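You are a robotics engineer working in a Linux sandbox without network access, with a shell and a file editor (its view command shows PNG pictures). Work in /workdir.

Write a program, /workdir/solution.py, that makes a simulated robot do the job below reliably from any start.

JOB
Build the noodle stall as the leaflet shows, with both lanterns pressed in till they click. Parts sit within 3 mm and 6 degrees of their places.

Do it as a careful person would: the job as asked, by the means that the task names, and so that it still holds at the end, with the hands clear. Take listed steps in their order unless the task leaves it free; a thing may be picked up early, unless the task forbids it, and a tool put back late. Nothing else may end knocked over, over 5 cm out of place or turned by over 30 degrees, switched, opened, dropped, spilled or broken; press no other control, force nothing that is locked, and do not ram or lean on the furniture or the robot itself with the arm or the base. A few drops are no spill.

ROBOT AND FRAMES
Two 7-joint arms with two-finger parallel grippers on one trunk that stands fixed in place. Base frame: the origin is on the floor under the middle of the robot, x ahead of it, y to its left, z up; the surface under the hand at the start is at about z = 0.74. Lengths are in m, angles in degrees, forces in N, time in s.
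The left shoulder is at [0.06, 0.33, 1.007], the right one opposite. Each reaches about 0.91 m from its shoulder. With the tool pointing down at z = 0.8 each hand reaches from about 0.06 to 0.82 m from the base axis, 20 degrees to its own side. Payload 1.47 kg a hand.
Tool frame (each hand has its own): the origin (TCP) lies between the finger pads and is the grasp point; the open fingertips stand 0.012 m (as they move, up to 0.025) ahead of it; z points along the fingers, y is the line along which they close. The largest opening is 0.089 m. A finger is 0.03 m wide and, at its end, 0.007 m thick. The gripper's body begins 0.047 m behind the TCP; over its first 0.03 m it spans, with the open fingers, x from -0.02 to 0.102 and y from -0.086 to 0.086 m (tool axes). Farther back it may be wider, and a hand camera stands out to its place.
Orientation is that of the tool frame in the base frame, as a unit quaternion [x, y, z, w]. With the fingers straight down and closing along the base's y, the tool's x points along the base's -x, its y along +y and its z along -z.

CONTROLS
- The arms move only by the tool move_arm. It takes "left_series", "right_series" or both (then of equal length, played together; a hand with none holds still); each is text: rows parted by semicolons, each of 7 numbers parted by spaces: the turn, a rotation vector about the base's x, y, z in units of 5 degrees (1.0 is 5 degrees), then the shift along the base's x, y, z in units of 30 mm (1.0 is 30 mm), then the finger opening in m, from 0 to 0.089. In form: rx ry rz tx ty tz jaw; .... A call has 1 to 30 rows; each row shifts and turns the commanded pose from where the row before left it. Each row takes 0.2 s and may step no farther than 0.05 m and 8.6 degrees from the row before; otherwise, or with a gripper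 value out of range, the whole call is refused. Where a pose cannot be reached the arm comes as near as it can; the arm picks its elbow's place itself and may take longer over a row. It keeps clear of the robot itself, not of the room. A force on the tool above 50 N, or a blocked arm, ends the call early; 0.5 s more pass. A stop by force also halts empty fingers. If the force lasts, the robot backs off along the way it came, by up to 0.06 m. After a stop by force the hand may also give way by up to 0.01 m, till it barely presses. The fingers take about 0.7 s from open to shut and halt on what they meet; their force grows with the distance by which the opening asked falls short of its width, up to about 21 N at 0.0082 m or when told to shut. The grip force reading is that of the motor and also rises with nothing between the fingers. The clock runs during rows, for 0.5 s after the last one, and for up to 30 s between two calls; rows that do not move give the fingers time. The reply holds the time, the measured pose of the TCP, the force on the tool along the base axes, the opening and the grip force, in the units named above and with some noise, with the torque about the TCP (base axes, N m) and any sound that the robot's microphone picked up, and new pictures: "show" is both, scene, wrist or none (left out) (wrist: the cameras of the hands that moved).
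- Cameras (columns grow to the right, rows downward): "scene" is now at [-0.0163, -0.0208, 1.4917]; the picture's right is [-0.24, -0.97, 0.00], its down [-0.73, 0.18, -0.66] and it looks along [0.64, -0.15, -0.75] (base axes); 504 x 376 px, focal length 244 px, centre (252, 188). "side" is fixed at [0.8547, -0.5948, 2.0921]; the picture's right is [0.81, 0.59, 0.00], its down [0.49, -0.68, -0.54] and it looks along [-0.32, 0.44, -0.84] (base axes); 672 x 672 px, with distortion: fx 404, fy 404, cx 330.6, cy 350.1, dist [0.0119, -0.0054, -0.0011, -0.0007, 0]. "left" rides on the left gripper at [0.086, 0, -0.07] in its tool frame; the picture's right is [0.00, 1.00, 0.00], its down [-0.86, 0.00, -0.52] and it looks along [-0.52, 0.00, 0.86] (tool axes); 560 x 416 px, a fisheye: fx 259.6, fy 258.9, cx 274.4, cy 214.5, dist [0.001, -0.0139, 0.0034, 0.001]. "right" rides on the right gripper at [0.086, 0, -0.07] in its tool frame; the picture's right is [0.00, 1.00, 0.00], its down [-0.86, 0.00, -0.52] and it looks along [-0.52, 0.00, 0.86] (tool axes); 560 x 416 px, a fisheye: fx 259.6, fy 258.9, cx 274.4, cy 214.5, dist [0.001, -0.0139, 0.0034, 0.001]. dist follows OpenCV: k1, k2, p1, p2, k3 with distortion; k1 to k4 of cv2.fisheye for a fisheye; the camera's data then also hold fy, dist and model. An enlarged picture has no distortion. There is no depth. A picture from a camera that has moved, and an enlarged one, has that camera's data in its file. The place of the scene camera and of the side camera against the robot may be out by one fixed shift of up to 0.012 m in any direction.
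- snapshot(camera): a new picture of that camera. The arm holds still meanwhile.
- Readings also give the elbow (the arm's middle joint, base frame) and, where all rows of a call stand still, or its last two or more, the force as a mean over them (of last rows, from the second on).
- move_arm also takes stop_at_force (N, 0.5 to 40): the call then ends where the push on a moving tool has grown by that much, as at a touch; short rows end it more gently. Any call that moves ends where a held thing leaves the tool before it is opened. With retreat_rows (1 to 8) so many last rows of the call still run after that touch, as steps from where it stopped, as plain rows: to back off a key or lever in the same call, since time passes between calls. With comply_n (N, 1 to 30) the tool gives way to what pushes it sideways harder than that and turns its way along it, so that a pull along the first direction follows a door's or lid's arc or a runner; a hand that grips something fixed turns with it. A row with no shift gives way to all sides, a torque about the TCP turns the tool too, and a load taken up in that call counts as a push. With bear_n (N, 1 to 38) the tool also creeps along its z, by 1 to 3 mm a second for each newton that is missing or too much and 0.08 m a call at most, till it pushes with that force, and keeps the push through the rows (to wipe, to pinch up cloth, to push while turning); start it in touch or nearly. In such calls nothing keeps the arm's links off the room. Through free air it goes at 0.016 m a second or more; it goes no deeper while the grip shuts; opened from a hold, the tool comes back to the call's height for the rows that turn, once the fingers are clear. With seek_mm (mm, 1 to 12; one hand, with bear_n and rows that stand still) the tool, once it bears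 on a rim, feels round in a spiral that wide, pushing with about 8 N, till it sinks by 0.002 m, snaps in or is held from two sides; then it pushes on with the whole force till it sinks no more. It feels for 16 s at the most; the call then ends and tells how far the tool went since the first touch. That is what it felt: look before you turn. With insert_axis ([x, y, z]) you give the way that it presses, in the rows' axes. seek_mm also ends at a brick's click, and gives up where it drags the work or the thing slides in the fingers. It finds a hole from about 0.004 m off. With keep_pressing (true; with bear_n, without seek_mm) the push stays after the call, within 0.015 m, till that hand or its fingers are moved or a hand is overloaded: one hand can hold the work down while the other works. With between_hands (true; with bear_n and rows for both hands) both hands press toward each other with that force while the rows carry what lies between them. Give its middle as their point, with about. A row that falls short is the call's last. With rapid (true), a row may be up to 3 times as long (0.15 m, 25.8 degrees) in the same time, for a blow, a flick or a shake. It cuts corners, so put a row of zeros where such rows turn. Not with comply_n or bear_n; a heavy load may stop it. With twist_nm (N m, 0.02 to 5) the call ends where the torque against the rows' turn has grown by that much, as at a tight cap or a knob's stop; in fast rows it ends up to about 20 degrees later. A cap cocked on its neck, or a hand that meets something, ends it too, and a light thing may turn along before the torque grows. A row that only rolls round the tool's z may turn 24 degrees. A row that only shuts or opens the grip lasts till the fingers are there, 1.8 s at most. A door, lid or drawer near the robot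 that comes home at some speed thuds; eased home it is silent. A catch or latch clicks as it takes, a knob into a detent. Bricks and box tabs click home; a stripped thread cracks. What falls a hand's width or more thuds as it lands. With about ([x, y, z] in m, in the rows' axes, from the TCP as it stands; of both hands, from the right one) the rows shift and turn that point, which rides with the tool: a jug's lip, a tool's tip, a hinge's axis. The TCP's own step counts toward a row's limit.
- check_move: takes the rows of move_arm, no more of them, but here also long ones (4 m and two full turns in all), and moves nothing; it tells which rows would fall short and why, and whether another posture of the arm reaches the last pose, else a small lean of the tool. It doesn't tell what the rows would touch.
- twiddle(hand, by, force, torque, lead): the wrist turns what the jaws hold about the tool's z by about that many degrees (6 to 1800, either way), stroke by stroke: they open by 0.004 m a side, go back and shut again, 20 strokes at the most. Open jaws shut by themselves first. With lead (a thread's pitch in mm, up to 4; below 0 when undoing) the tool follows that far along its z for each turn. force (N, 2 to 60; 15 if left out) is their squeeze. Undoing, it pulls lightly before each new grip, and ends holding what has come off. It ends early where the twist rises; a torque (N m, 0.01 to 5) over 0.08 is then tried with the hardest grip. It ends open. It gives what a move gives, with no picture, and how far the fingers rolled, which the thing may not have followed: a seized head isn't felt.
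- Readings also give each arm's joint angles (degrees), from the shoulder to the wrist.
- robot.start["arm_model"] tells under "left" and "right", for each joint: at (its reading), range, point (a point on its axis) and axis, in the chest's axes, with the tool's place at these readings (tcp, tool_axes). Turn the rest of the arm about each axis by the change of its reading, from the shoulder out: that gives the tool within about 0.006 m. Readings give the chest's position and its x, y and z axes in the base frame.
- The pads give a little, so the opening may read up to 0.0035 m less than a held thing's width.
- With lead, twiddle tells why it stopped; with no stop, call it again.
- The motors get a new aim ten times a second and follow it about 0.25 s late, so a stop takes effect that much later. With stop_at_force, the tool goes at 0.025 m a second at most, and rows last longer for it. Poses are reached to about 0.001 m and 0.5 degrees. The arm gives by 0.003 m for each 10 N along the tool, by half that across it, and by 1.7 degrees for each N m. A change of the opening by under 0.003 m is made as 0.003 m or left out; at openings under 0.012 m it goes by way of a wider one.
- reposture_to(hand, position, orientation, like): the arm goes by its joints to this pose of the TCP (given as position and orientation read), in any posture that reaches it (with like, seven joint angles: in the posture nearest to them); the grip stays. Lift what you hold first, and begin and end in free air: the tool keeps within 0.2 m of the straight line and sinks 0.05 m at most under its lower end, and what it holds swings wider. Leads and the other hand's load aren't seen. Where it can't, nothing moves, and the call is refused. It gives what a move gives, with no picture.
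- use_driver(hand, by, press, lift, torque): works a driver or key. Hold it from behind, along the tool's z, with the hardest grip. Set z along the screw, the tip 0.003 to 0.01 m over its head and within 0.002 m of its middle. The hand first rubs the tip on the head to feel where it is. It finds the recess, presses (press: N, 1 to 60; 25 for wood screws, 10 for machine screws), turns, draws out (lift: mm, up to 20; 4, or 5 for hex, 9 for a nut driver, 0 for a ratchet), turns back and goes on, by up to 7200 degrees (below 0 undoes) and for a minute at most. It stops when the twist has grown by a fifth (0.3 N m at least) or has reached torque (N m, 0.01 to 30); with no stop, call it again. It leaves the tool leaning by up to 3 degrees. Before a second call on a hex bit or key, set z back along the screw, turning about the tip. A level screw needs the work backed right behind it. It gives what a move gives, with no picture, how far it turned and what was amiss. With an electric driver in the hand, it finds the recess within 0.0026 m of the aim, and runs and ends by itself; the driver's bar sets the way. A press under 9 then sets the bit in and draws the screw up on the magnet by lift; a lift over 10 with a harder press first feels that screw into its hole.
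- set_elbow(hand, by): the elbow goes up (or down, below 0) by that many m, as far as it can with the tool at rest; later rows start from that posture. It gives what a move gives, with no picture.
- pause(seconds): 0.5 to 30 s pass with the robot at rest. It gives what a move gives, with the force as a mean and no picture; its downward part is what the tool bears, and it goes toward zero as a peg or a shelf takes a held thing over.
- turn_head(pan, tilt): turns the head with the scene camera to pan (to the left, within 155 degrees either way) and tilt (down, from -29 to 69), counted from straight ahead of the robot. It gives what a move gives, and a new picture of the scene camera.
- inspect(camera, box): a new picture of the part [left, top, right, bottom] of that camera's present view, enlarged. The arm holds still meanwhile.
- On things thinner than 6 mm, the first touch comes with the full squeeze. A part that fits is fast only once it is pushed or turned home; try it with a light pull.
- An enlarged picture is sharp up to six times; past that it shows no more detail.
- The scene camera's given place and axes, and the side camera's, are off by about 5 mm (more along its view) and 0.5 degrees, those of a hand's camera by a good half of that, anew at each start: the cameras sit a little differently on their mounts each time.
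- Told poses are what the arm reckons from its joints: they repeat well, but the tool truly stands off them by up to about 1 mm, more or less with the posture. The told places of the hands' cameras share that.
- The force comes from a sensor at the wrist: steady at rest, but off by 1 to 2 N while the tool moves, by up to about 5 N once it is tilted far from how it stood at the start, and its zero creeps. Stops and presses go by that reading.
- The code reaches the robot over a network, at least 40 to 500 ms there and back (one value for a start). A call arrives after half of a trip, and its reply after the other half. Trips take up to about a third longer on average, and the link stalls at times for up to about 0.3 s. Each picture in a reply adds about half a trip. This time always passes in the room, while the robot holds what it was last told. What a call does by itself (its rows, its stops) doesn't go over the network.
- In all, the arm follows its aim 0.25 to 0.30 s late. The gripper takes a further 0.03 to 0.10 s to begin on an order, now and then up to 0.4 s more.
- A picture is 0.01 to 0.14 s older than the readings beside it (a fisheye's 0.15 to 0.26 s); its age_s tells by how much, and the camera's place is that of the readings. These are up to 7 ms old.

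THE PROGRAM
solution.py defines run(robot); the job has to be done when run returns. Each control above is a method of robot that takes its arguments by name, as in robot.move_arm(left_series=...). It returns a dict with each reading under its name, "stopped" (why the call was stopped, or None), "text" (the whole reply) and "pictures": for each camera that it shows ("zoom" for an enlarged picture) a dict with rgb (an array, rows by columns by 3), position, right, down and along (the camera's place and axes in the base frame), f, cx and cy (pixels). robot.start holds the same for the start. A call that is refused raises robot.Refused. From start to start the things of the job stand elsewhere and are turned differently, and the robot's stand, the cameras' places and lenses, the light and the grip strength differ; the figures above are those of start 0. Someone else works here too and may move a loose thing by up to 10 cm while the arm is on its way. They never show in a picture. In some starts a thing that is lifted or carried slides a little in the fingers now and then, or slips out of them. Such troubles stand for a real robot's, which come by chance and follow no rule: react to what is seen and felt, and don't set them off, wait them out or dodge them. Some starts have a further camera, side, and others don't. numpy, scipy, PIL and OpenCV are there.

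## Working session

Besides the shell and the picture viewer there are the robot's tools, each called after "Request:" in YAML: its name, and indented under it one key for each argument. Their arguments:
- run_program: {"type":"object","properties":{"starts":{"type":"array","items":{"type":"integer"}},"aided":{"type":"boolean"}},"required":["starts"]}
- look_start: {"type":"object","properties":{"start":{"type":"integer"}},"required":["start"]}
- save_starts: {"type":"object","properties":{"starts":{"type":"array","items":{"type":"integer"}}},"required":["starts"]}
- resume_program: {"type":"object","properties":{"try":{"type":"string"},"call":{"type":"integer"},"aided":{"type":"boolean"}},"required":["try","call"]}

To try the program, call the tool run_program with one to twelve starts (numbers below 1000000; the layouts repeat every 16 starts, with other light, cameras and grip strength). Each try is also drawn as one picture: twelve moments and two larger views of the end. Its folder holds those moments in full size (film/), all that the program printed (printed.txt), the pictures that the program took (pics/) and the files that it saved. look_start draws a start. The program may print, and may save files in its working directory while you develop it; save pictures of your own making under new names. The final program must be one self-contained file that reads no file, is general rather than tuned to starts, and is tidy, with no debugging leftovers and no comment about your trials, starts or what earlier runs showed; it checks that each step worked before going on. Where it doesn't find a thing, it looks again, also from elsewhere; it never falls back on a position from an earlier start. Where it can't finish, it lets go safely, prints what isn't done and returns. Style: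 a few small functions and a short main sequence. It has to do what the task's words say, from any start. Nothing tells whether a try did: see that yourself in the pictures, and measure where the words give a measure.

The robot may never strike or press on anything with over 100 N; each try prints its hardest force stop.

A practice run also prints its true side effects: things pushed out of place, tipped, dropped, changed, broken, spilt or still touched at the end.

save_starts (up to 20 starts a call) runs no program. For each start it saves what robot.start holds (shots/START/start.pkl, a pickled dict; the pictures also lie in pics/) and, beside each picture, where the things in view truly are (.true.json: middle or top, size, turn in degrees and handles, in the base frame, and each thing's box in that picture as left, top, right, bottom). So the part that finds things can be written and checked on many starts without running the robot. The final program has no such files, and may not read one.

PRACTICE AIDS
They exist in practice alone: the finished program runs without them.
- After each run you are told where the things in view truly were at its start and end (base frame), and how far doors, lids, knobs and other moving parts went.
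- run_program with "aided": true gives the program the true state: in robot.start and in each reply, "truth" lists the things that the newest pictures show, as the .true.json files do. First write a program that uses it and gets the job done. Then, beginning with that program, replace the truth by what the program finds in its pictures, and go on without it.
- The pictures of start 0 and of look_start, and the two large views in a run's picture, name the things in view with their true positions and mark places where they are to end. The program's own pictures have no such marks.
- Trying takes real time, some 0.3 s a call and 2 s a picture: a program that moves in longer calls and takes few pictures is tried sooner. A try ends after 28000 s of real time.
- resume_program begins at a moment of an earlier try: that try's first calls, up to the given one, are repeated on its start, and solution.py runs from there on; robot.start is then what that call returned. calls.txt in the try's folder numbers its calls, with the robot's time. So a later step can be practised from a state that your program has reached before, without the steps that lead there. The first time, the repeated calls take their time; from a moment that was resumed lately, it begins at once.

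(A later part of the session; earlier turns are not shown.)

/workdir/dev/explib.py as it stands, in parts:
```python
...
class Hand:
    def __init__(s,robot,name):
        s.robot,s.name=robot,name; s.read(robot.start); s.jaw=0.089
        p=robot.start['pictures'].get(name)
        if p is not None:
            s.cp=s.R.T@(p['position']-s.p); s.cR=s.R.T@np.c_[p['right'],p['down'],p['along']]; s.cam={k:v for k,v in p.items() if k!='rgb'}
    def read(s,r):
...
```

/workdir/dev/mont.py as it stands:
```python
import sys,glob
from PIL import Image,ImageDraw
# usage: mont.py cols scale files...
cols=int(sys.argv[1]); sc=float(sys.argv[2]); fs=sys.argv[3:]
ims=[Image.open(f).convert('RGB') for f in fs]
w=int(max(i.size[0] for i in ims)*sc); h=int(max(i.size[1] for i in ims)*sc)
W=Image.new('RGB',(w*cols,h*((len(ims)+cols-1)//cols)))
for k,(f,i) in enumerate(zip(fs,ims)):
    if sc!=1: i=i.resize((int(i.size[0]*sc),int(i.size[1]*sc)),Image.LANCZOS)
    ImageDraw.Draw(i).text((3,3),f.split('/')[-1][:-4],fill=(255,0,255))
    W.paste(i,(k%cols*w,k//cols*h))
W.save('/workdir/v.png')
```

Request:
run_program:
  starts: [5]

```text
start 5: the program ran to its end; ended at 164 s after 137 calls; force stops 0; side effects: none; picture: runs/004_start5/film.png
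truly, at the start (base frame, m): stall post middle [0.53, -0.372, 0.817], turned -90.0 degrees; stall post middle [0.53, -0.432, 0.817], turned -90.0 degrees; stall post middle [0.53, -0.492, 0.817], turned -90.0 degrees; stall post middle [0.53, -0.552, 0.817], turned -90.0 degrees; peg stool middle [0.489, -0.373, 0.77], turned -19.0 degrees; peg stool middle [0.651, -0.517, 0.761], turned -69.0 degrees; peg stool middle [0.547, -0.62, 0.77], turned -47.0 degrees; menu wall middle [0.36, 0.093, 0.803], turned -90.0 degrees; window wall middle [0.312, 0.143, 0.788], turned -90.0 degrees; window wall middle [0.312, 0.043, 0.788], turned -90.0 degrees; counter block middle [0.324, -0.202, 0.775], turned -90.0 degrees; counter plank middle [0.265, -0.202, 0.762], turned -90.0 degrees; noodle pot middle [0.274, -0.421, 0.764], turned 101.0 degrees; gable beam middle [0.415, -0.432, 0.774], turned 0.0 degrees; gable beam middle [0.365, -0.432, 0.774], turned 0.0 degrees; shop curtain middle [0.312, -0.477, 0.77], turned -90.0 degrees
truly, at the end (base frame, m): stall post middle [0.53, -0.372, 0.817], turned -90.0 degrees; stall post middle [0.53, -0.432, 0.817], turned -90.0 degrees; stall post middle [0.53, -0.492, 0.817], turned -90.0 degrees; stall post middle [0.53, -0.552, 0.817], turned -90.0 degrees; peg stool middle [0.489, -0.373, 0.77], turned -19.0 degrees; peg stool middle [0.651, -0.517, 0.761], turned -69.0 degrees; peg stool middle [0.547, -0.62, 0.77], turned -47.0 degrees; menu wall middle [0.36, 0.093, 0.803], turned -90.0 degrees; window wall middle [0.312, 0.143, 0.788], turned -90.0 degrees; window wall middle [0.312, 0.043, 0.788], turned -90.0 degrees; counter block middle [0.324, -0.202, 0.775], turned -90.0 degrees; counter plank middle [0.265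, -0.202, 0.762], turned -90.0 degrees; noodle pot middle [0.274, -0.421, 0.764], turned 101.0 degrees; gable beam middle [0.415, -0.432, 0.774], turned 0.0 degrees; gable beam middle [0.365, -0.432, 0.774], turned 0.0 degrees; shop curtain middle [0.312, -0.477, 0.77], turned -90.0 degrees
  miss [-1.2  1.   0.5] 0.51 
  miss [ 0.4 -1.6  0.4] 0.74 
  miss [ 4.7 -6.   1. ] 11.46 
  miss [ 4.1 -6.9  1.3] 11.47 
  miss [-34.7  24.3  -9. ] 55.96 
  miss [-34.3  22.7  -9.2] 55.38 
  miss [-4.4 58.8 -0.6] 100.38 
  miss [-3.7 57.1 -0.5] 99.9 
  miss [ 8.3 26.6  0.5] 144.4 
  miss [ 7.8 25.5  0.5] 144.4 
parts
block 50.2
low [ 0.13880522 -0.20162983  0.9064689 ]
low [ 0.26537017 -0.10795673  0.90882931]
plank 62.2
gable 73.6
curtain 84.8
  miss [-0.6 -0.1 -0.4] 0.68 
menu 95.9
win 107.2
  miss [ 0.2 -0.9  1.6] 0.32 
low [0.13880522 0.09337017 0.9114689 ]
low [0.26537017 0.18704327 0.91382931]
sign 118.7
roof 130.1
low [ 0.14780522 -0.42062983  0.9064689 ]
low [ 0.27437017 -0.32695673  0.90882931]
  miss [-126.7  -93.2    0.4] 89.93 
  miss [-126.7  -93.2    0.4] 89.93 
pot 140.3
  miss [-425.1  -47.3  -13.7] 0.49 
low [ 0.36280522 -0.37262983  0.9114689 ]
  miss [-0.2 -0.2 -0.7] 0.77 
  miss [-0.   0.2  0.1] 0.69 
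low [ 0.48937017 -0.27895673  0.91382931]
stool 151.6
post 163.7
```

```bash
cd /workdir; python3 -c "
import pickle
for s in range(16):
    d=pickle.load(open(f'shots/{s}/start.pkl','rb'))
    print(s,d['left_joint angles'],d['right_joint angles'],d['left_orientation'],d['right_orientation'])
"; ls runs/004_start5/pics | grep png | tr '\n' ' '; python3 dev/mont.py 3 1 $(ls runs/004_start5/pics/*zoom.png | head -n 9)
```

```text
0 [60.4, -19.8, -21.1, 115.4, -7.1, 83.3, -138.6] [73.8, -44.0, -41.0, 124.3, -27.0, 91.5, -139.1] [0.0, 1.0, 0.001, 0.0] [-0.001, 1.0, 0.001, 0.0]
1 [42.1, -9.2, -13.9, 118.9, -2.3, 70.1, -150.8] [103.9, -34.7, -86.7, 103.3, -35.1, 80.9, -155.8] [-0.001, 1.0, 0.0, 0.0] [0.0, 1.0, 0.0, 0.001]
2 [38.5, -19.1, -15.1, 121.0, -4.9, 77.6, -154.7] [79.8, -32.2, -48.9, 127.0, -24.3, 76.7, -138.4] [-0.001, 1.0, -0.001, -0.001] [-0.001, 1.0, 0.001, -0.001]
3 [36.4, -10.3, 3.2, 112.9, 0.6, 77.3, -140.6] [76.8, -38.4, -45.5, 127.2, -26.6, 82.7, -138.2] [0.0, 1.0, -0.001, 0.001] [0.0, 1.0, 0.0, 0.0]
4 [26.8, -6.2, 1.9, 118.9, 0.2, 67.3, -151.3] [77.7, -27.5, -66.4, 120.7, -26.4, 72.7, -158.0] [0.0, 1.0, 0.0, 0.0] [-0.002, 1.0, 0.0, 0.003]
5 [24.6, 4.6, 12.4, 105.6, -1.1, 69.8, -142.6] [-71.9, -22.5, 42.4, 118.6, 15.3, 78.8, 145.1] [0.0, 1.0, 0.0, 0.001] [-0.001, 1.0, 0.0, 0.001]
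6 [32.7, -6.9, 8.7, 109.7, 1.0, 77.0, -138.8] [-38.5, -15.6, -16.4, 123.3, -4.5, 71.8, 127.2] [0.0, 1.0, 0.0, 0.0] [0.0, 1.0, 0.0, 0.0]
7 [40.5, -7.5, -11.8, 119.1, -1.6, 68.2, -150.5] [66.1, -29.8, -48.5, 124.2, -22.4, 77.5, -153.3] [0.0, 1.0, 0.0, 0.0] [0.0, 1.0, 0.0, 0.0]
8 [50.7, -16.9, -12.4, 116.0, -3.7, 80.7, -140.6] [75.7, -40.1, -43.1, 124.2, -26.3, 87.8, -138.9] [0.0, 1.0, 0.001, 0.0] [-0.001, 1.0, -0.002, 0.0]
9 [26.6, 3.2, 8.8, 109.6, -0.6, 67.3, -144.4] [-54.6, -36.2, -1.6, 131.6, -0.9, 84.5, 124.3] [0.0, 1.0, 0.001, 0.0] [0.0, 1.0, 0.0, 0.001]
10 [21.0, 14.9, 19.4, 89.4, -5.0, 76.4, -139.0] [-65.0, -20.6, 36.3, 117.7, 12.3, 79.4, 147.2] [0.0, 1.0, 0.0, 0.0] [0.0, 1.0, 0.0, 0.0]
11 [26.1, 7.8, 13.8, 96.5, -1.9, 75.9, -139.6] [-70.4, -15.4, 7.4, 118.9, 2.1, 76.5, 116.3] [-0.001, 1.0, 0.0, 0.001] [0.0, 1.0, 0.0, 0.0]
12 [37.1, -7.0, 4.5, 109.5, 0.5, 77.5, -138.5] [-91.9, -17.1, 32.2, 126.7, 9.8, 68.2, 115.5] [-0.001, 1.0, 0.0, 0.001] [-0.001, 1.0, 0.0, 0.0]
13 [14.5, 11.5, 22.8, 89.0, -4.6, 80.4, -142.2] [73.1, -45.6, -39.6, 123.3, -27.2, 94.3, -139.3] [-0.001, 1.0, 0.001, 0.001] [-0.001, 1.0, 0.0, 0.001]
14 [28.9, -0.5, 4.3, 109.8, 0.0, 70.7, -146.8] [56.8, -41.1, -31.3, 124.0, -20.0, 92.6, -148.7] [0.0, 1.0, 0.0, 0.0] [0.0, 1.0, 0.0, 0.0]
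15 [39.5, -11.8, -13.4, 124.5, -3.0, 67.0, -152.5] [-74.3, 25.0, 96.8, 112.5, -26.1, 72.5, -148.4] [0.0, 1.0, 0.0, 0.0] [0.0, 1.0, 0.0, 0.0]
000_left.png 000_right.png 000_scene.png 000_side.png 005_zoom.png 006_zoom.png 007_zoom.png 008_zoom.png 009_zoom.png 012_zoom.png 016_zoom.png 019_zoom.png 023_zoom.png 026_zoom.png 029_zoom.png 033_zoom.png 036_zoom.png 040_zoom.png 044_zoom.png 047_zoom.png 051_zoom.png 054_zoom.png 058_zoom.png 061_zoom.png 065_zoom.png 069_zoom.png 072_zoom.png 076_zoom.png 080_zoom.png 083_zoom.png 087_zoom.png 091_zoom.png 094_zoom.png 098_zoom.png 102_zoom.png 105_zoom.png 109_zoom.png 112_zoom.png 116_zoom.png 119_zoom.png 123_zoom.png 126_zoom.png 130_zoom.png 133_zoom.png 137_zoom.png 140_zoom.png 143_zoom.png 147_zoom.png 150_zoom.png 154_zoom.png 157_zoom.png 160_zoom.png 
```

View /workdir/v.png

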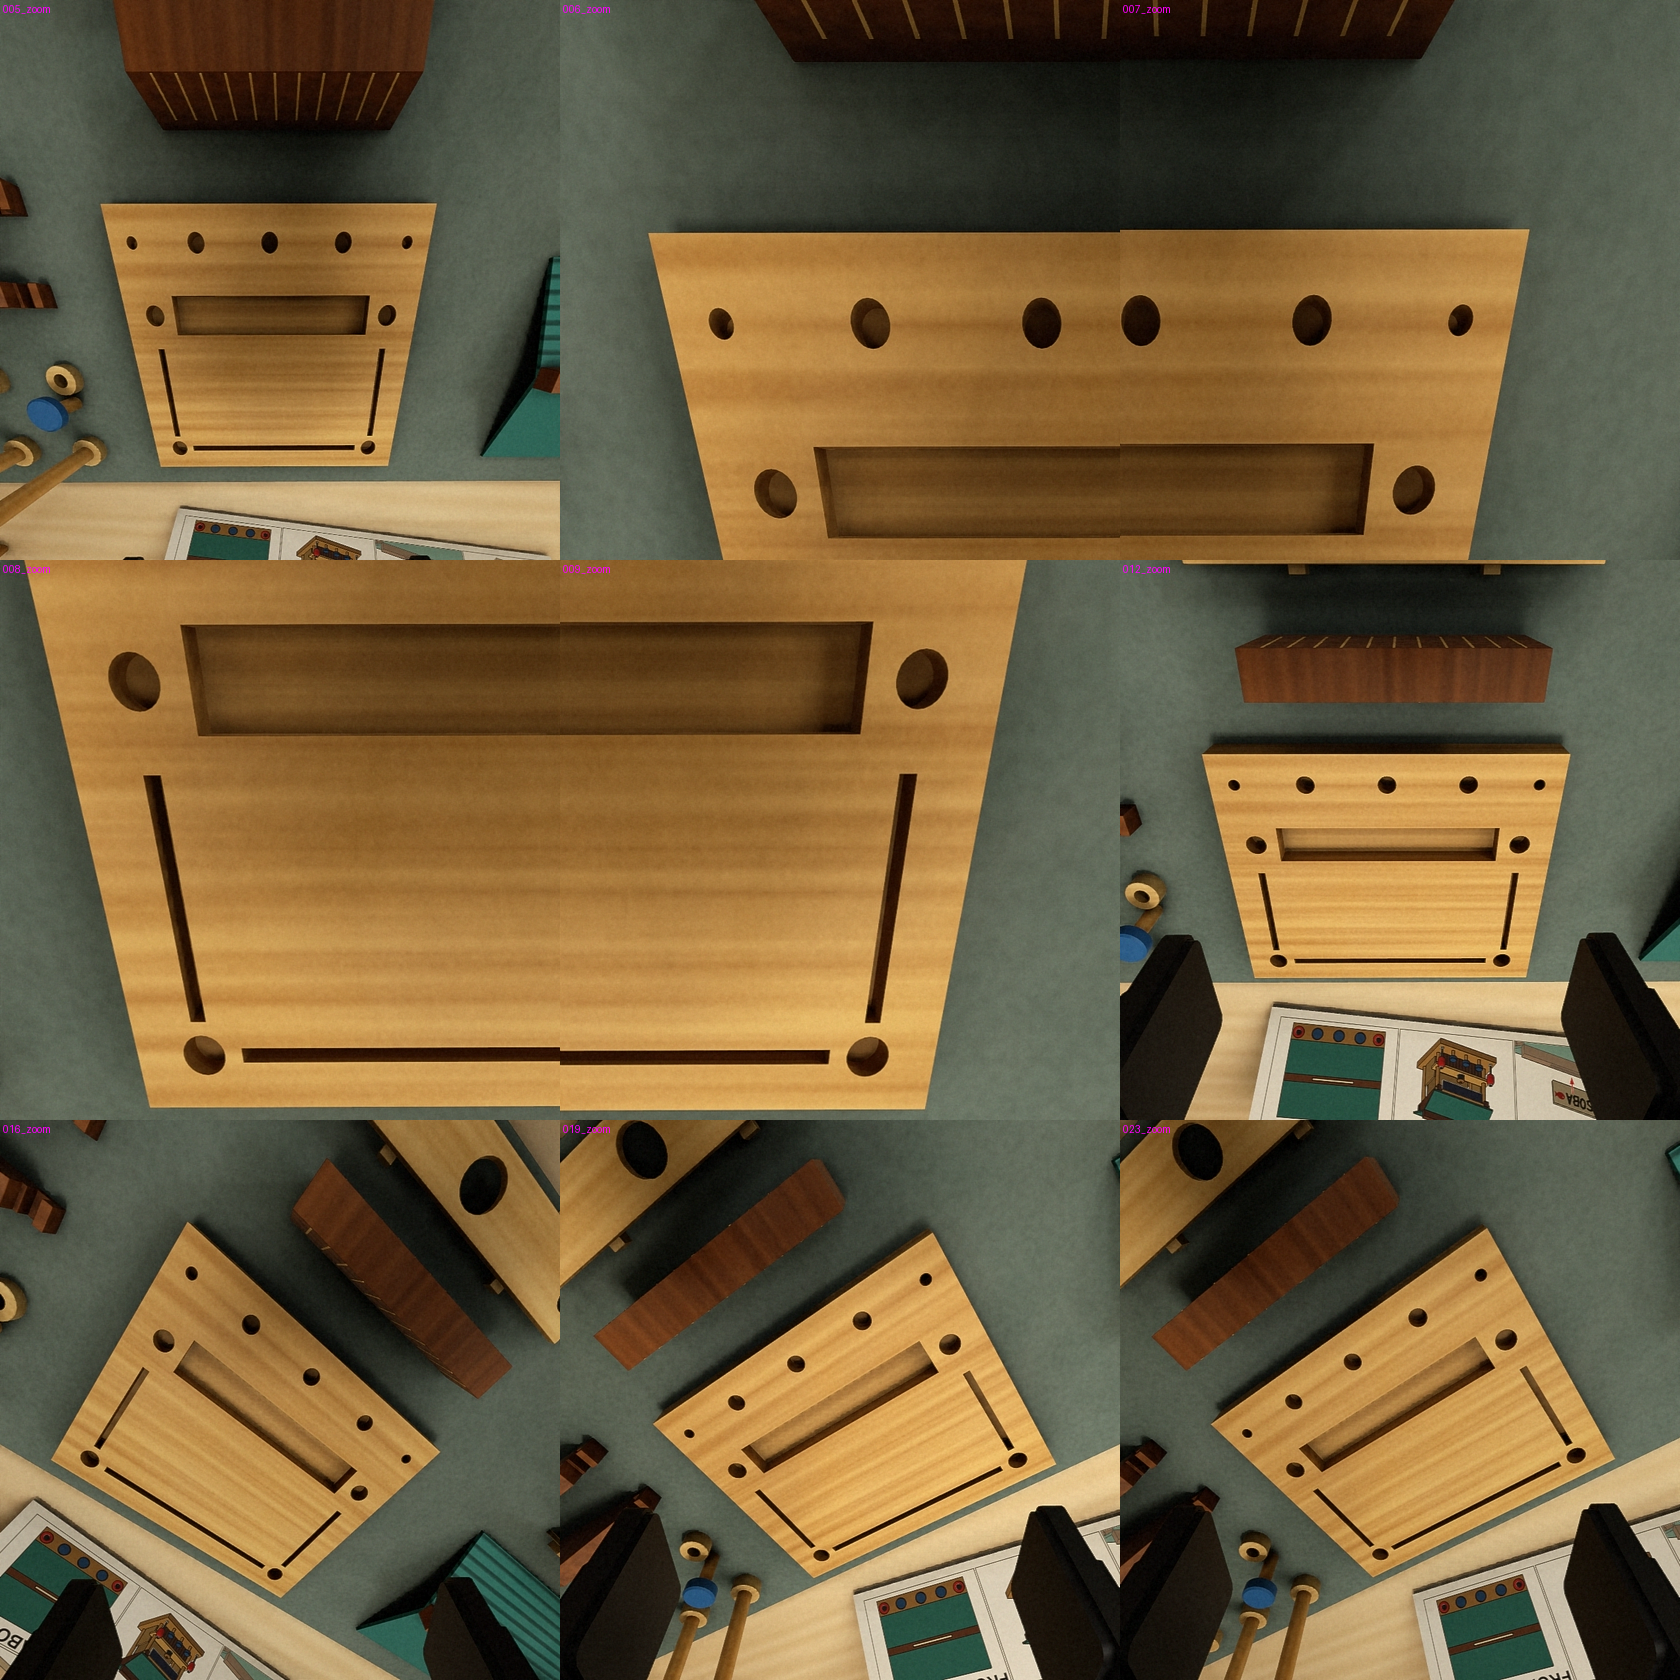

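```bash
cd /workdir; python3 dev/mont.py 4 0.85 $(for n in 051 054 058 061 065 069 072 076 080 083 087 091; do echo runs/004_start5/pics/${n}_zoom.png; done); cp v.png v1.png; python3 dev/mont.py 4 0.85 $(for n in 094 098 102 105 109 112 116 119 123 126 130 133 137 140 150 157; do echo runs/004_start5/pics/${n}_zoom.png; done)
```

```text
(no output)
```

View /workdir/v1.png

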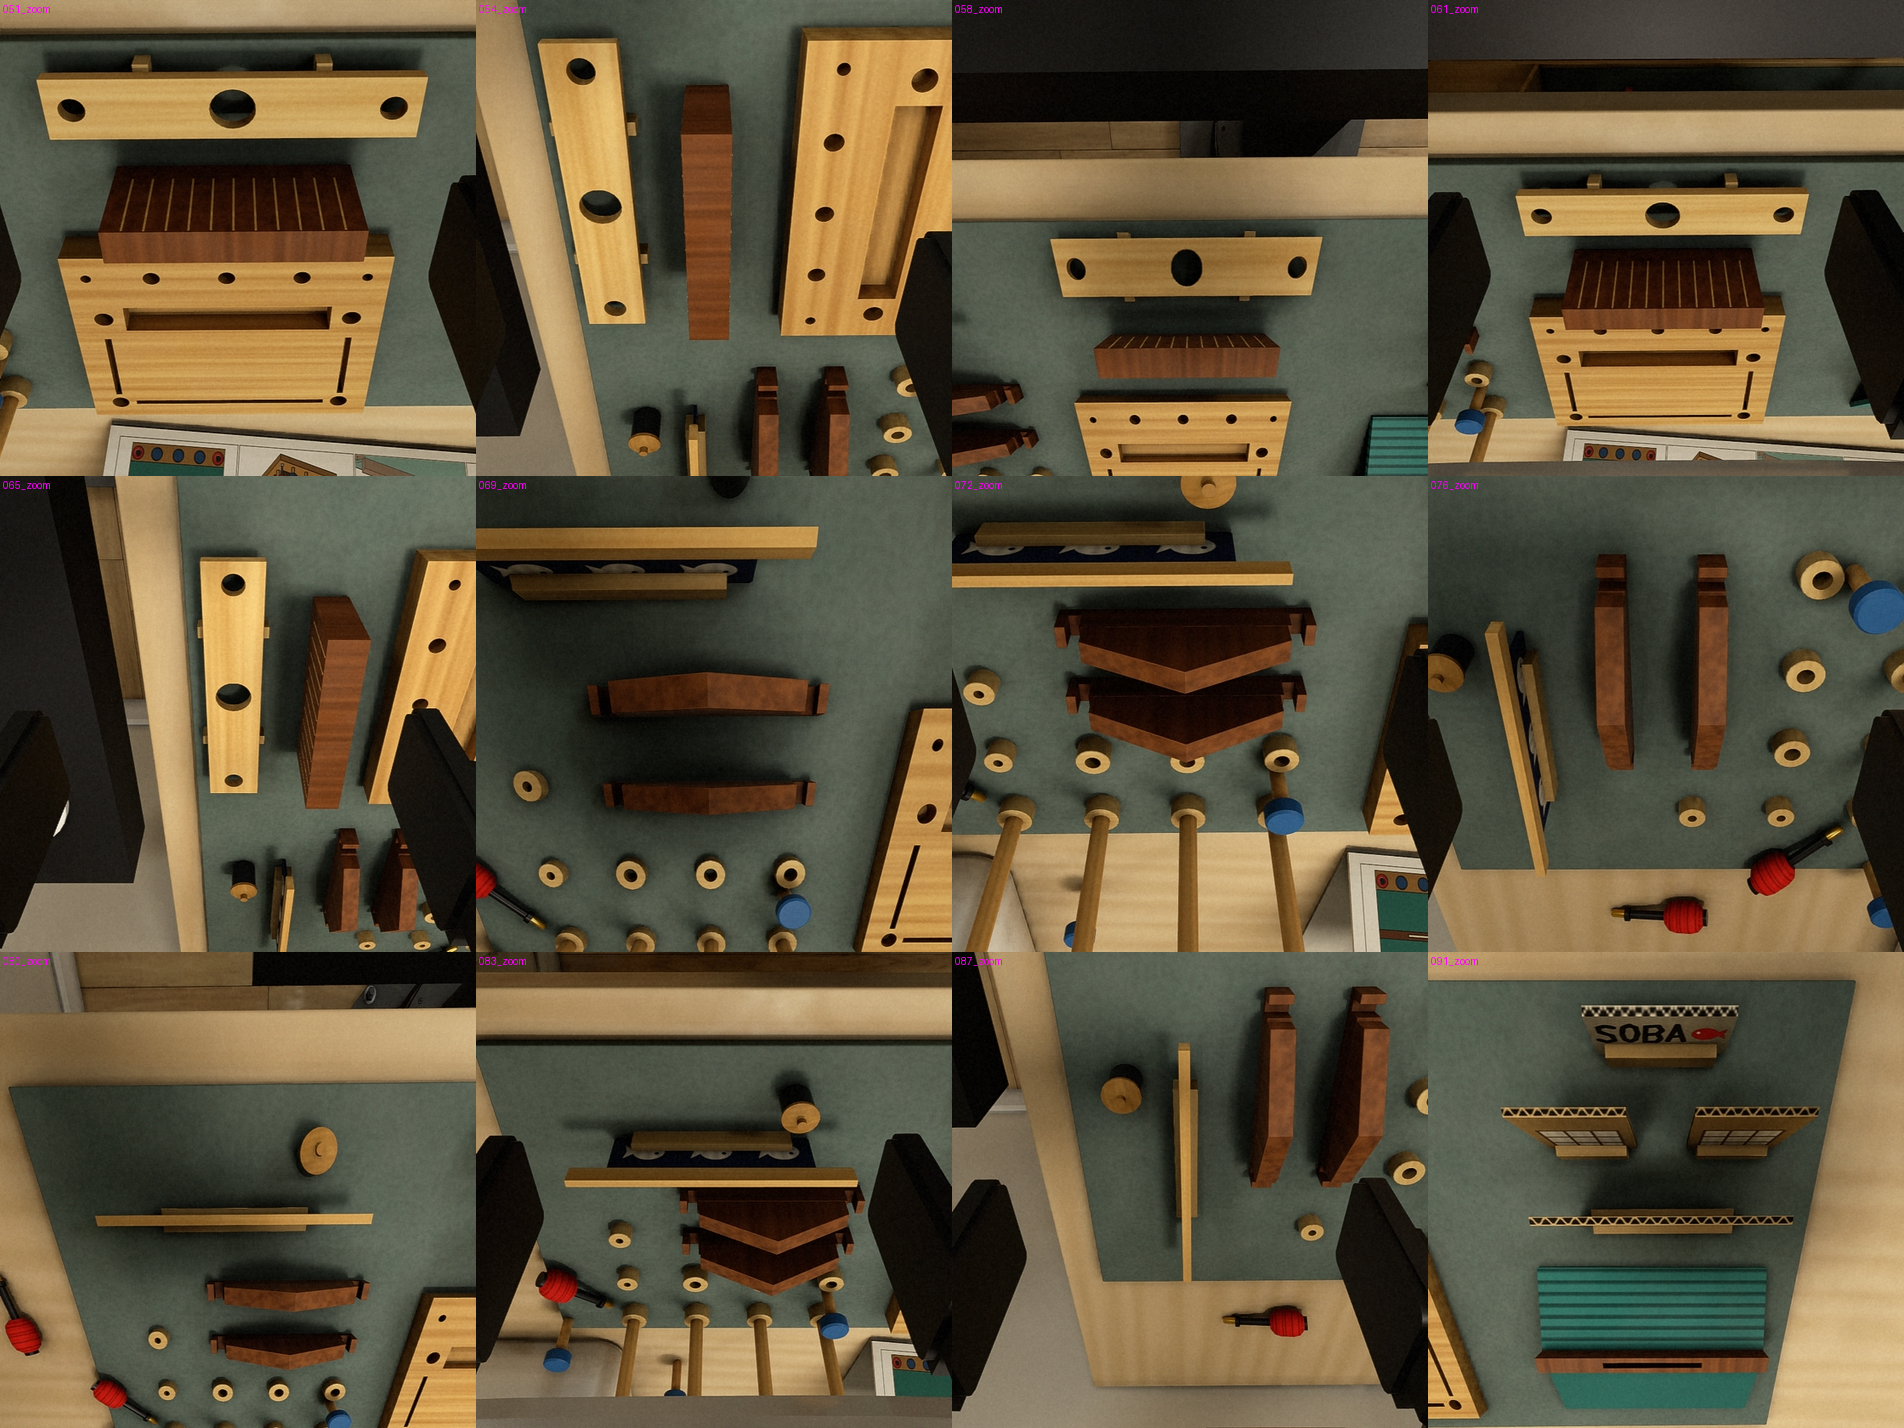

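View /workdir/v.png

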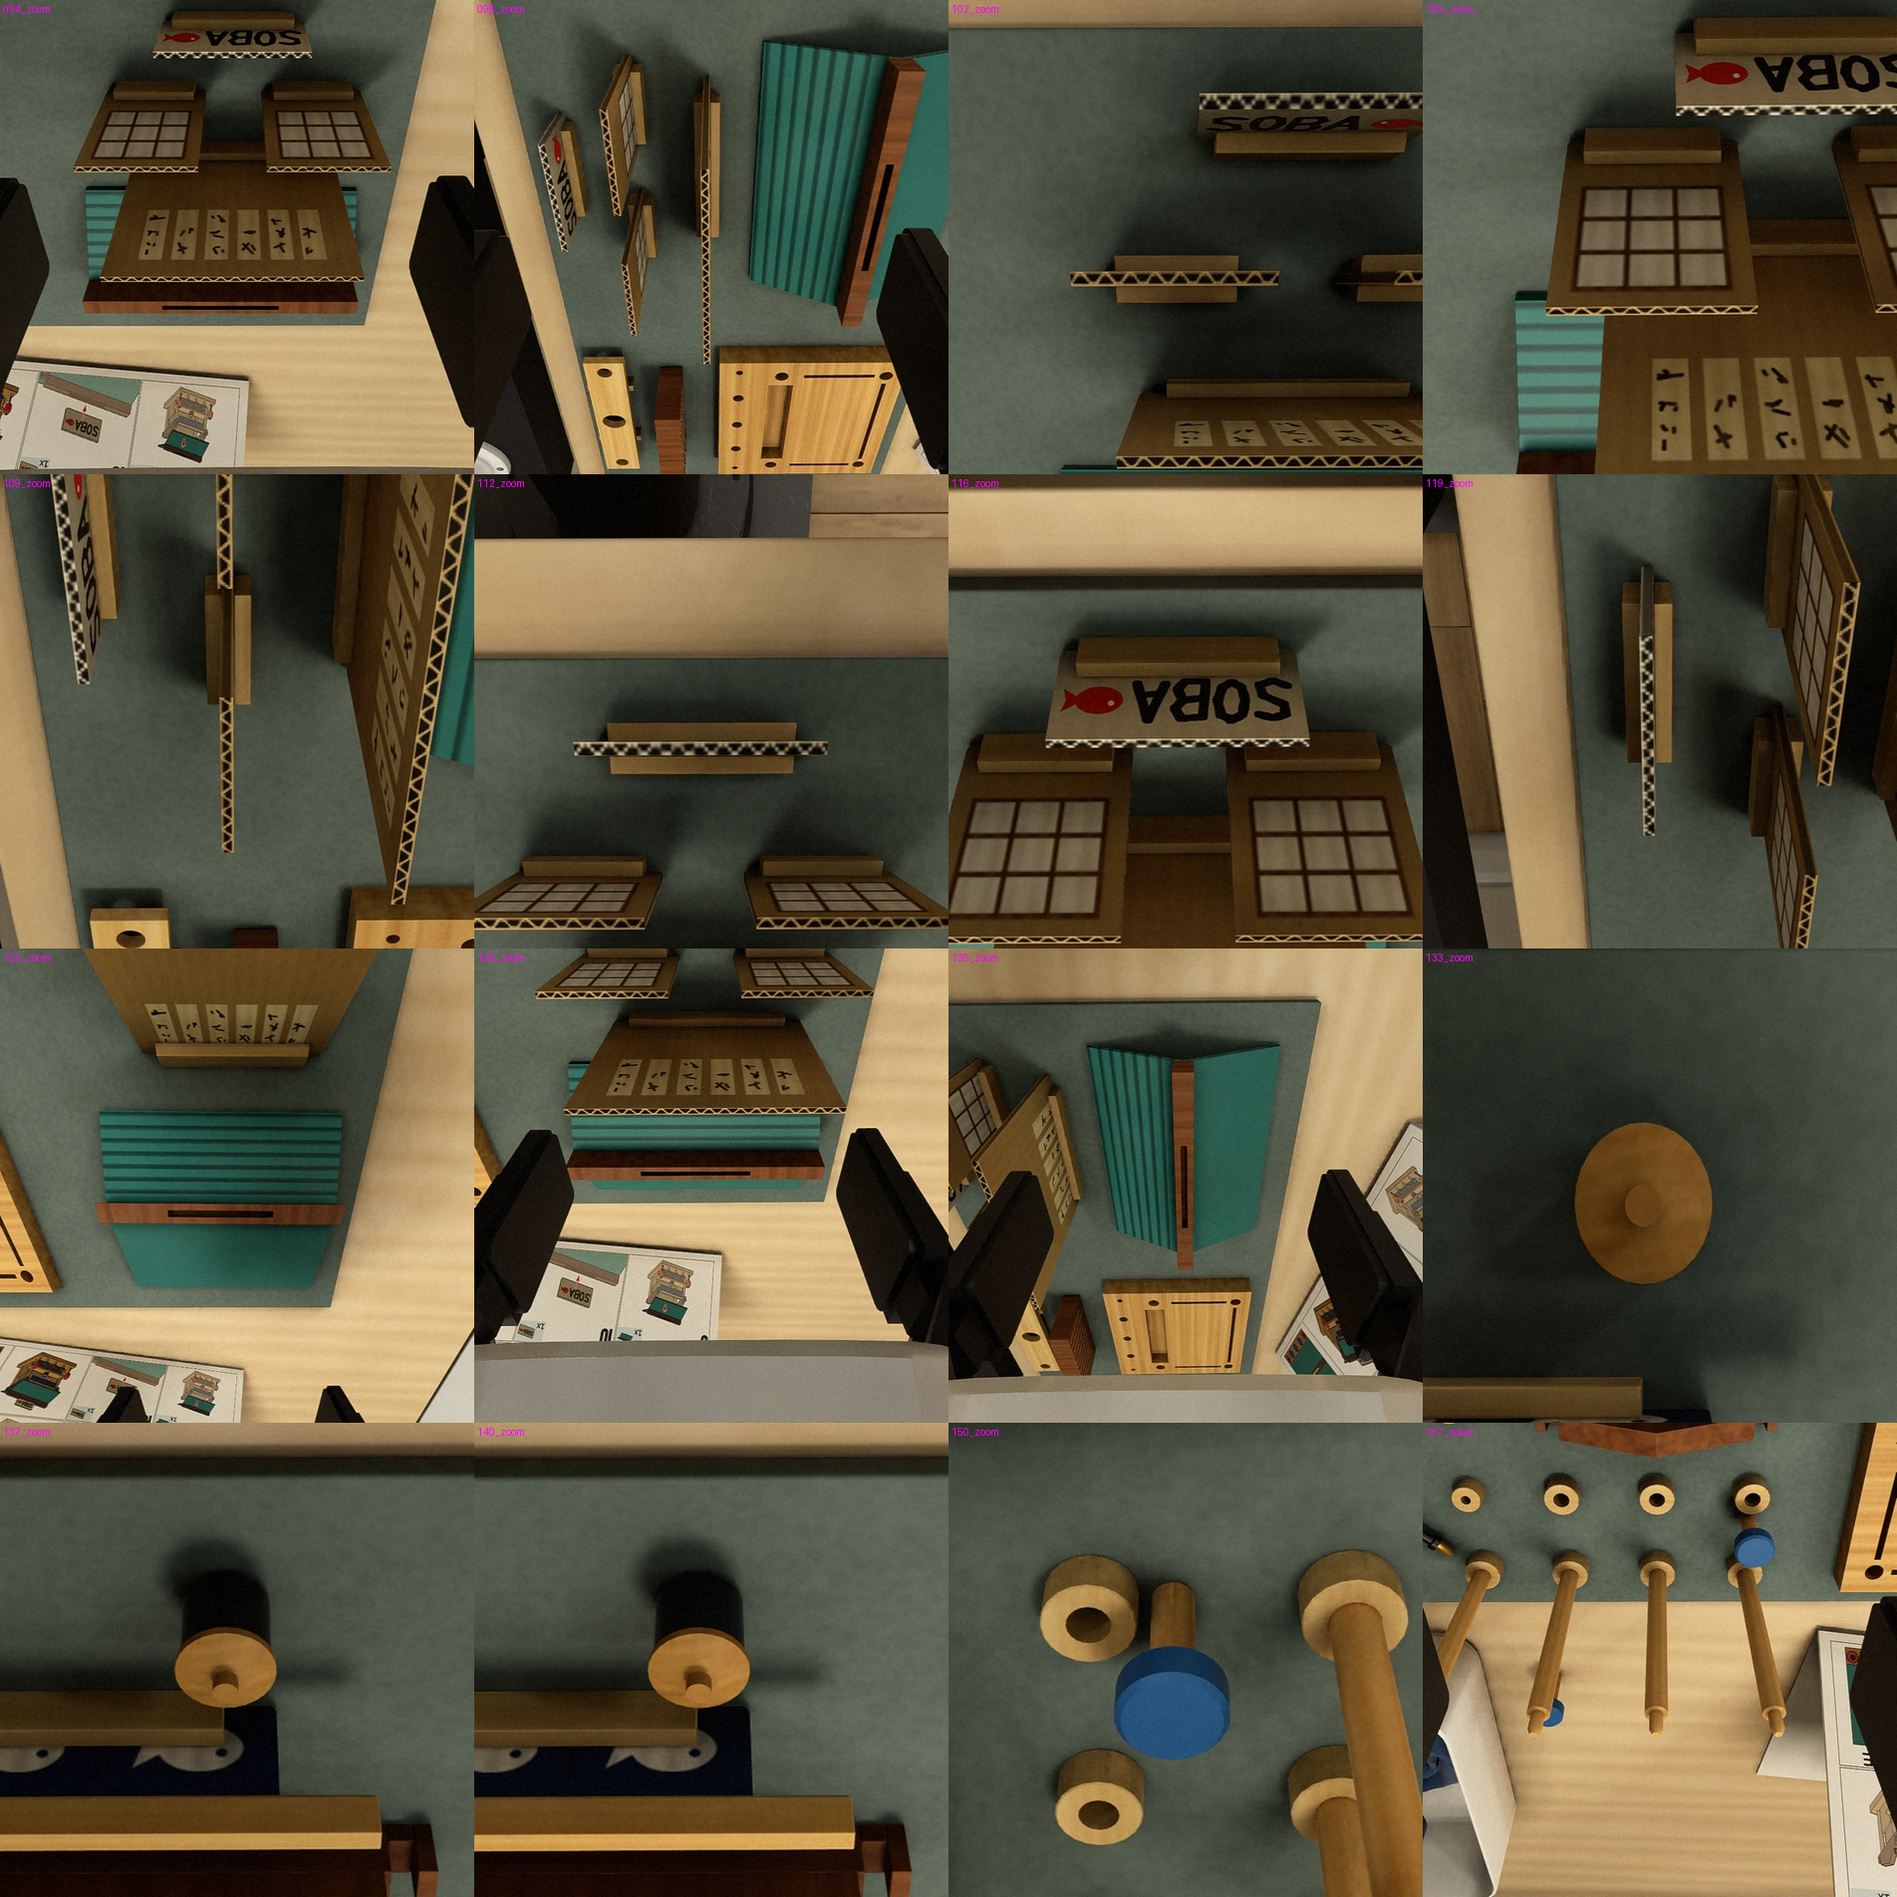

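```bash
cd /workdir && cat > dev/meas.py <<'E'
import numpy as np, cv2, json, glob
from PIL import Image
from scipy.spatial.transform import Rotation as Rot
from scipy.optimize import least_squares
def pose(p=(0,0,0),R=None):
    T=np.eye(4); T[:3,3]=p
    if R is not None: T[:3,:3]=R
    return T
def rot(ax,a): return Rot.from_euler(ax,a,degrees=True).as_matrix()
def delta(v): return pose(v[:3],Rot.from_rotvec(v[3:6]).as_matrix())
def app(T,P): return P@T[:3,:3].T+T[:3,3]
def unit(v): return v/np.maximum(np.linalg.norm(v,axis=-1,keepdims=True),1e-12)
class View:
    def __init__(s,f):
        j=json.load(open(f.replace('.png','.json'))); s.rgb=np.array(Image.open(f).convert('RGB')); s.name=f
        s.T0=pose(j['position'],Rot.from_matrix(np.c_[j['right'],j['down'],j['along']]).as_matrix()); s.T=s.T0.copy(); s.f,s.c=j['f'],np.array([j['cx'],j['cy']])
        s.im=cv2.GaussianBlur(np.sqrt(s.rgb.astype(np.float32)+4)*16,(0,0),0.8)
    def proj(s,X,T=None,fs=1):
        T=s.T if T is None else T
        c=(X-T[:3,3])@T[:3,:3]; return c[...,:2]/c[...,2:]*s.f*fs+s.c
    def ray(s,uv):
        return unit(np.r_[(np.array(uv)-s.c)/s.f,1]@s.T[:3,:3].T)
def loft(rings):
    """convex solid through rings (K,N,3), counter-clockwise about the direction first->last"""
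    V=np.array(rings,float); W=np.roll(V,-1,1)
    n=unit(np.cross(W[:-1]-V[:-1]+W[1:]-V[1:],V[1:]-V[:-1]+W[1:]-W[:-1]))
    cap=unit(np.cross(V[0]-V[0].mean(0),W[0]-V[0].mean(0)).sum(0)); N=V.shape[1]
    m=np.concatenate([np.tile(-cap,(1,N,1)),n,np.tile(cap,(1,N,1))])
    E=np.concatenate([np.stack([V,W,m[:-1],m[1:]],2).reshape(-1,4,3),np.stack([V[:-1],V[1:],n,np.roll(n,1,1)],2).reshape(-1,4,3)])
    nn=np.r_[n.reshape(-1,3),[-cap,cap]]; pp=np.r_[V[:-1].reshape(-1,3),[V[0,0],V[-1,0]]]
    return E,np.c_[nn,(nn*pp).sum(1)]
def circ(r,z,x=0,y=0,N=24):
    a=np.arange(N)*2*np.pi/N; r=r*(1+0.33*(np.pi/N)**2); return np.c_[x+r*np.cos(a),y+r*np.sin(a),np.full(N,z)]
def rect(dx,dy,z,x=0,y=0): return np.array([[x-dx/2,y-dy/2,z],[x+dx/2,y-dy/2,z],[x+dx/2,y+dy/2,z],[x-dx/2,y+dy/2,z]])
def box(dx,dy,z0,z1,x=0,y=0): return loft([rect(dx,dy,z0,x,y),rect(dx,dy,z1,x,y)])
def lathe(*rz,x=0,y=0): return loft([circ(r,z,x,y) for r,z in rz])
def rim(V,up=(0,0,1)):
    u=np.tile(up,(len(V),1)); return np.stack([V,np.roll(V,-1,0),u,-u],1),None
def slabx(yz,x0,x1): return loft([[[x,y,z] for y,z in yz] for x in (x0,x1)])
def slaby(xz,y0,y1): return loft([[[x,y,z] for x,z in xz[::-1]] for y in (y0,y1)])
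def hidden(P,C,planes,eps=0.3):
    out=np.zeros(len(P),bool)
    for pl in planes:
        a=P@pl[:,:3].T-pl[:,3]+eps; b=(C-P)@pl[:,:3].T
        with np.errstate(all='ignore'): t=-a/b
        lo=np.where(b<0,t,0).max(1).clip(0); hi=np.where(b>0,t,1).min(1).clip(None,1); out|=lo<hi
    return out
def samples(parts,Cm,pxmm,step=7,occ=()):
    E=np.concatenate([p[0] for p in parts]); v=Cm-(E[:,0]+E[:,1])/2
    a=(E[:,2]*v).sum(1)>0; b=(E[:,3]*v).sum(1)>0; sharp=(E[:,2]*E[:,3]).sum(1)<0.85
    ids=np.nonzero((a!=b)|(a&b&sharp))[0]; n=np.maximum(1,(np.linalg.norm(E[ids,1]-E[ids,0],axis=1)*pxmm/step)).astype(int)
    i=np.repeat(ids,n); t=np.concatenate([(np.arange(k)+.5)/k for k in n])[:,None]
    P=E[i,0]*(1-t)+E[i,1]*t; ok=~hidden(P,Cm,[p[1] for p in parts if p[1] is not None]+list(occ))
    return i[ok],t[ok]
def search(v,uv,nr,R):
    k=np.arange(-R-1,R+2); tg=nr[:,::-1]*[1,-1]; pr=0
    for o in(-1.5,0,1.5):
        q=(uv[:,None]+k[None,:,None]*nr[:,None]+o*tg[:,None]).astype(np.float32)
        pr=pr+cv2.remap(v.im,q[...,0]-OFF,q[...,1]-OFF,cv2.INTER_LINEAR,borderMode=cv2.BORDER_REPLICATE)/3
    g=np.linalg.norm(pr[:,2:]-pr[:,:-2],axis=2)/2; kk=k[1:-1]
    pk=np.zeros_like(g); pk[:,1:-1]=np.where((g[:,1:-1]>=g[:,2:])&(g[:,1:-1]>g[:,:-2]),g[:,1:-1],0)
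    j=(np.sqrt(pk)*np.exp(-0.5*(kk/(R*0.8))**2)).argmax(1).clip(1,len(kk)-2); r=np.arange(len(g))
    a,b,c=g[r,j-1],g[r,j],g[r,j+1]; d=kk[j]+np.clip(0.5*(a-c)/np.minimum(a-2*b+c,-1e-6),-1,1)
    h,w=v.rgb.shape[:2]; ok=(pk[r,j]>2.5)&(uv>3).all(1)&(uv[:,0]<w-4)&(uv[:,1]<h-4)
    return uv+d[:,None]*nr,ok
OFF=0.5
def mfit(views,model,p0,free,cal=None,Rs=(12,8,5,3,3),verbose=True,occ=None):
    """model(p)->(parts in mm, T mm->world m scale). p dict. cal: fit the camera offset too"""
    p=dict(p0); x=np.array([p[k] for k in free],float)
    def cams(p): return [v.T0@delta(np.r_[[p['c%d'%i] for i in range(3)],np.radians([p['c%d'%i] for i in range(3,6)])]*[.001,.001,.001,1,1,1])@delta(np.array([p.get('v%d_%d'%(n,i),0) for i in range(6)])*[.001,.001,.001,.01745,.01745,.01745]) for n,v in enumerate(views)]
    for R in Rs:
        parts,T=model(p); E=np.concatenate([q[0] for q in parts]); obs=[]
        for v,Tc in zip(views,cams(p)):
            v.T=Tc; Cm=app(np.linalg.inv(T),Tc[:3,3])*1000; i,t=samples(parts,Cm,v.f/np.linalg.norm(Cm),occ=occ(p) if occ else ())
            P=E[i,0]*(1-t)+E[i,1]*t; uv=v.proj(app(T,P/1000),fs=p.get('fs',1)); tg=unit(v.proj(app(T,(P+unit(E[i,1]-E[i,0]))/1000),fs=p.get('fs',1))-uv); nr=tg[:,::-1]*[1,-1]
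            q,ok=search(v,uv,nr,R); obs.append((i[ok],t[ok],q[ok],nr[ok])); v.uv=uv; v.q=q[ok]
        def res(x,split=False):
            p.update(zip(free,x)); parts,T=model(p); E=np.concatenate([q[0] for q in parts])
            r=[((v.proj(app(T,(E[i,0]*(1-t)+E[i,1]*t)/1000),Tc,p.get('fs',1))-q)*nr).sum(1) for v,Tc,(i,t,q,nr) in zip(views,cams(p),obs)]
            return r if split else np.concatenate(r+[(x-np.array([p0[k] for k in free]))*0.1])
        s=least_squares(res,x,loss='cauchy',f_scale=max(0.6,R/5),max_nfev=8,diff_step=None); x=s.x
    rr=res(x,True)
    for v,Tc in zip(views,cams(p)): v.T=Tc
    if verbose: print(' '.join('%s=%.2f'%(k,p[k]) if k!='fs' else 'fs=%.4f'%p[k] for k in free if k[0]!='v'),'\n   med px',[round(float(np.median(abs(r))),2) for r in rr if len(r)])
    return p
def draw(views,cols=3,sc=1,out='/workdir/v.png',flip=False):
    ims=[]
    for v in views:
        im=cv2.resize(v.rgb,None,fx=sc,fy=sc,interpolation=cv2.INTER_CUBIC)
        for u in v.uv:
            if np.abs(u).max()<5000: cv2.circle(im,tuple(int(a) for a in u*sc),1,(0,255,255),-1)
        ims.append(im[::-1,::-1] if flip else im)
    while len(ims)%cols: ims.append(ims[0]*0)
    Image.fromarray(np.concatenate([np.concatenate(ims[i:i+cols],1) for i in range(0,len(ims),cols)])).save(out)
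def ortho(v,o,ex,ey,w,h,s):
    """picture of plane o+a*ex+b*ey, a in +-w/2, b in +-h/2 (mm), s px/mm, with 10 mm ticks"""
    a,b=np.meshgrid((np.arange(int(w*s))+.5)/s-w/2,h/2-(np.arange(int(h*s))+.5)/s)
    uv=v.proj(np.array(o)+(a[...,None]*np.array(ex)+b[...,None]*np.array(ey))/1000).astype(np.float32)
    im=cv2.remap(v.rgb,uv[...,0]-OFF,uv[...,1]-OFF,cv2.INTER_CUBIC)
    im=(255*(im/255.)**0.7).astype(np.uint8)
    for i in range(-int(w/20),int(w/20)+1):
        for j in range(-int(h/20),int(h/20)+1):
            cv2.drawMarker(im,(int((i*10+w/2)*s),int((h/2-j*10)*s)),(0,255,255) if i and j else (255,0,255),cv2.MARKER_CROSS,5)
    return im
E
cat > dev/m1.py <<'E'
from meas import *
vs=[View(f'/workdir/runs/004_start5/pics/{n}_zoom.png') for n in '005 012'.split()]
Image.fromarray(np.concatenate([ortho(v,[0.44,-0.202,0.765],[0,-1,0],[1,0,0],210,190,4) for v in vs],1)).save('/workdir/v.png')
E
cd dev; python3 m1.py
```

```text
(no output)
```

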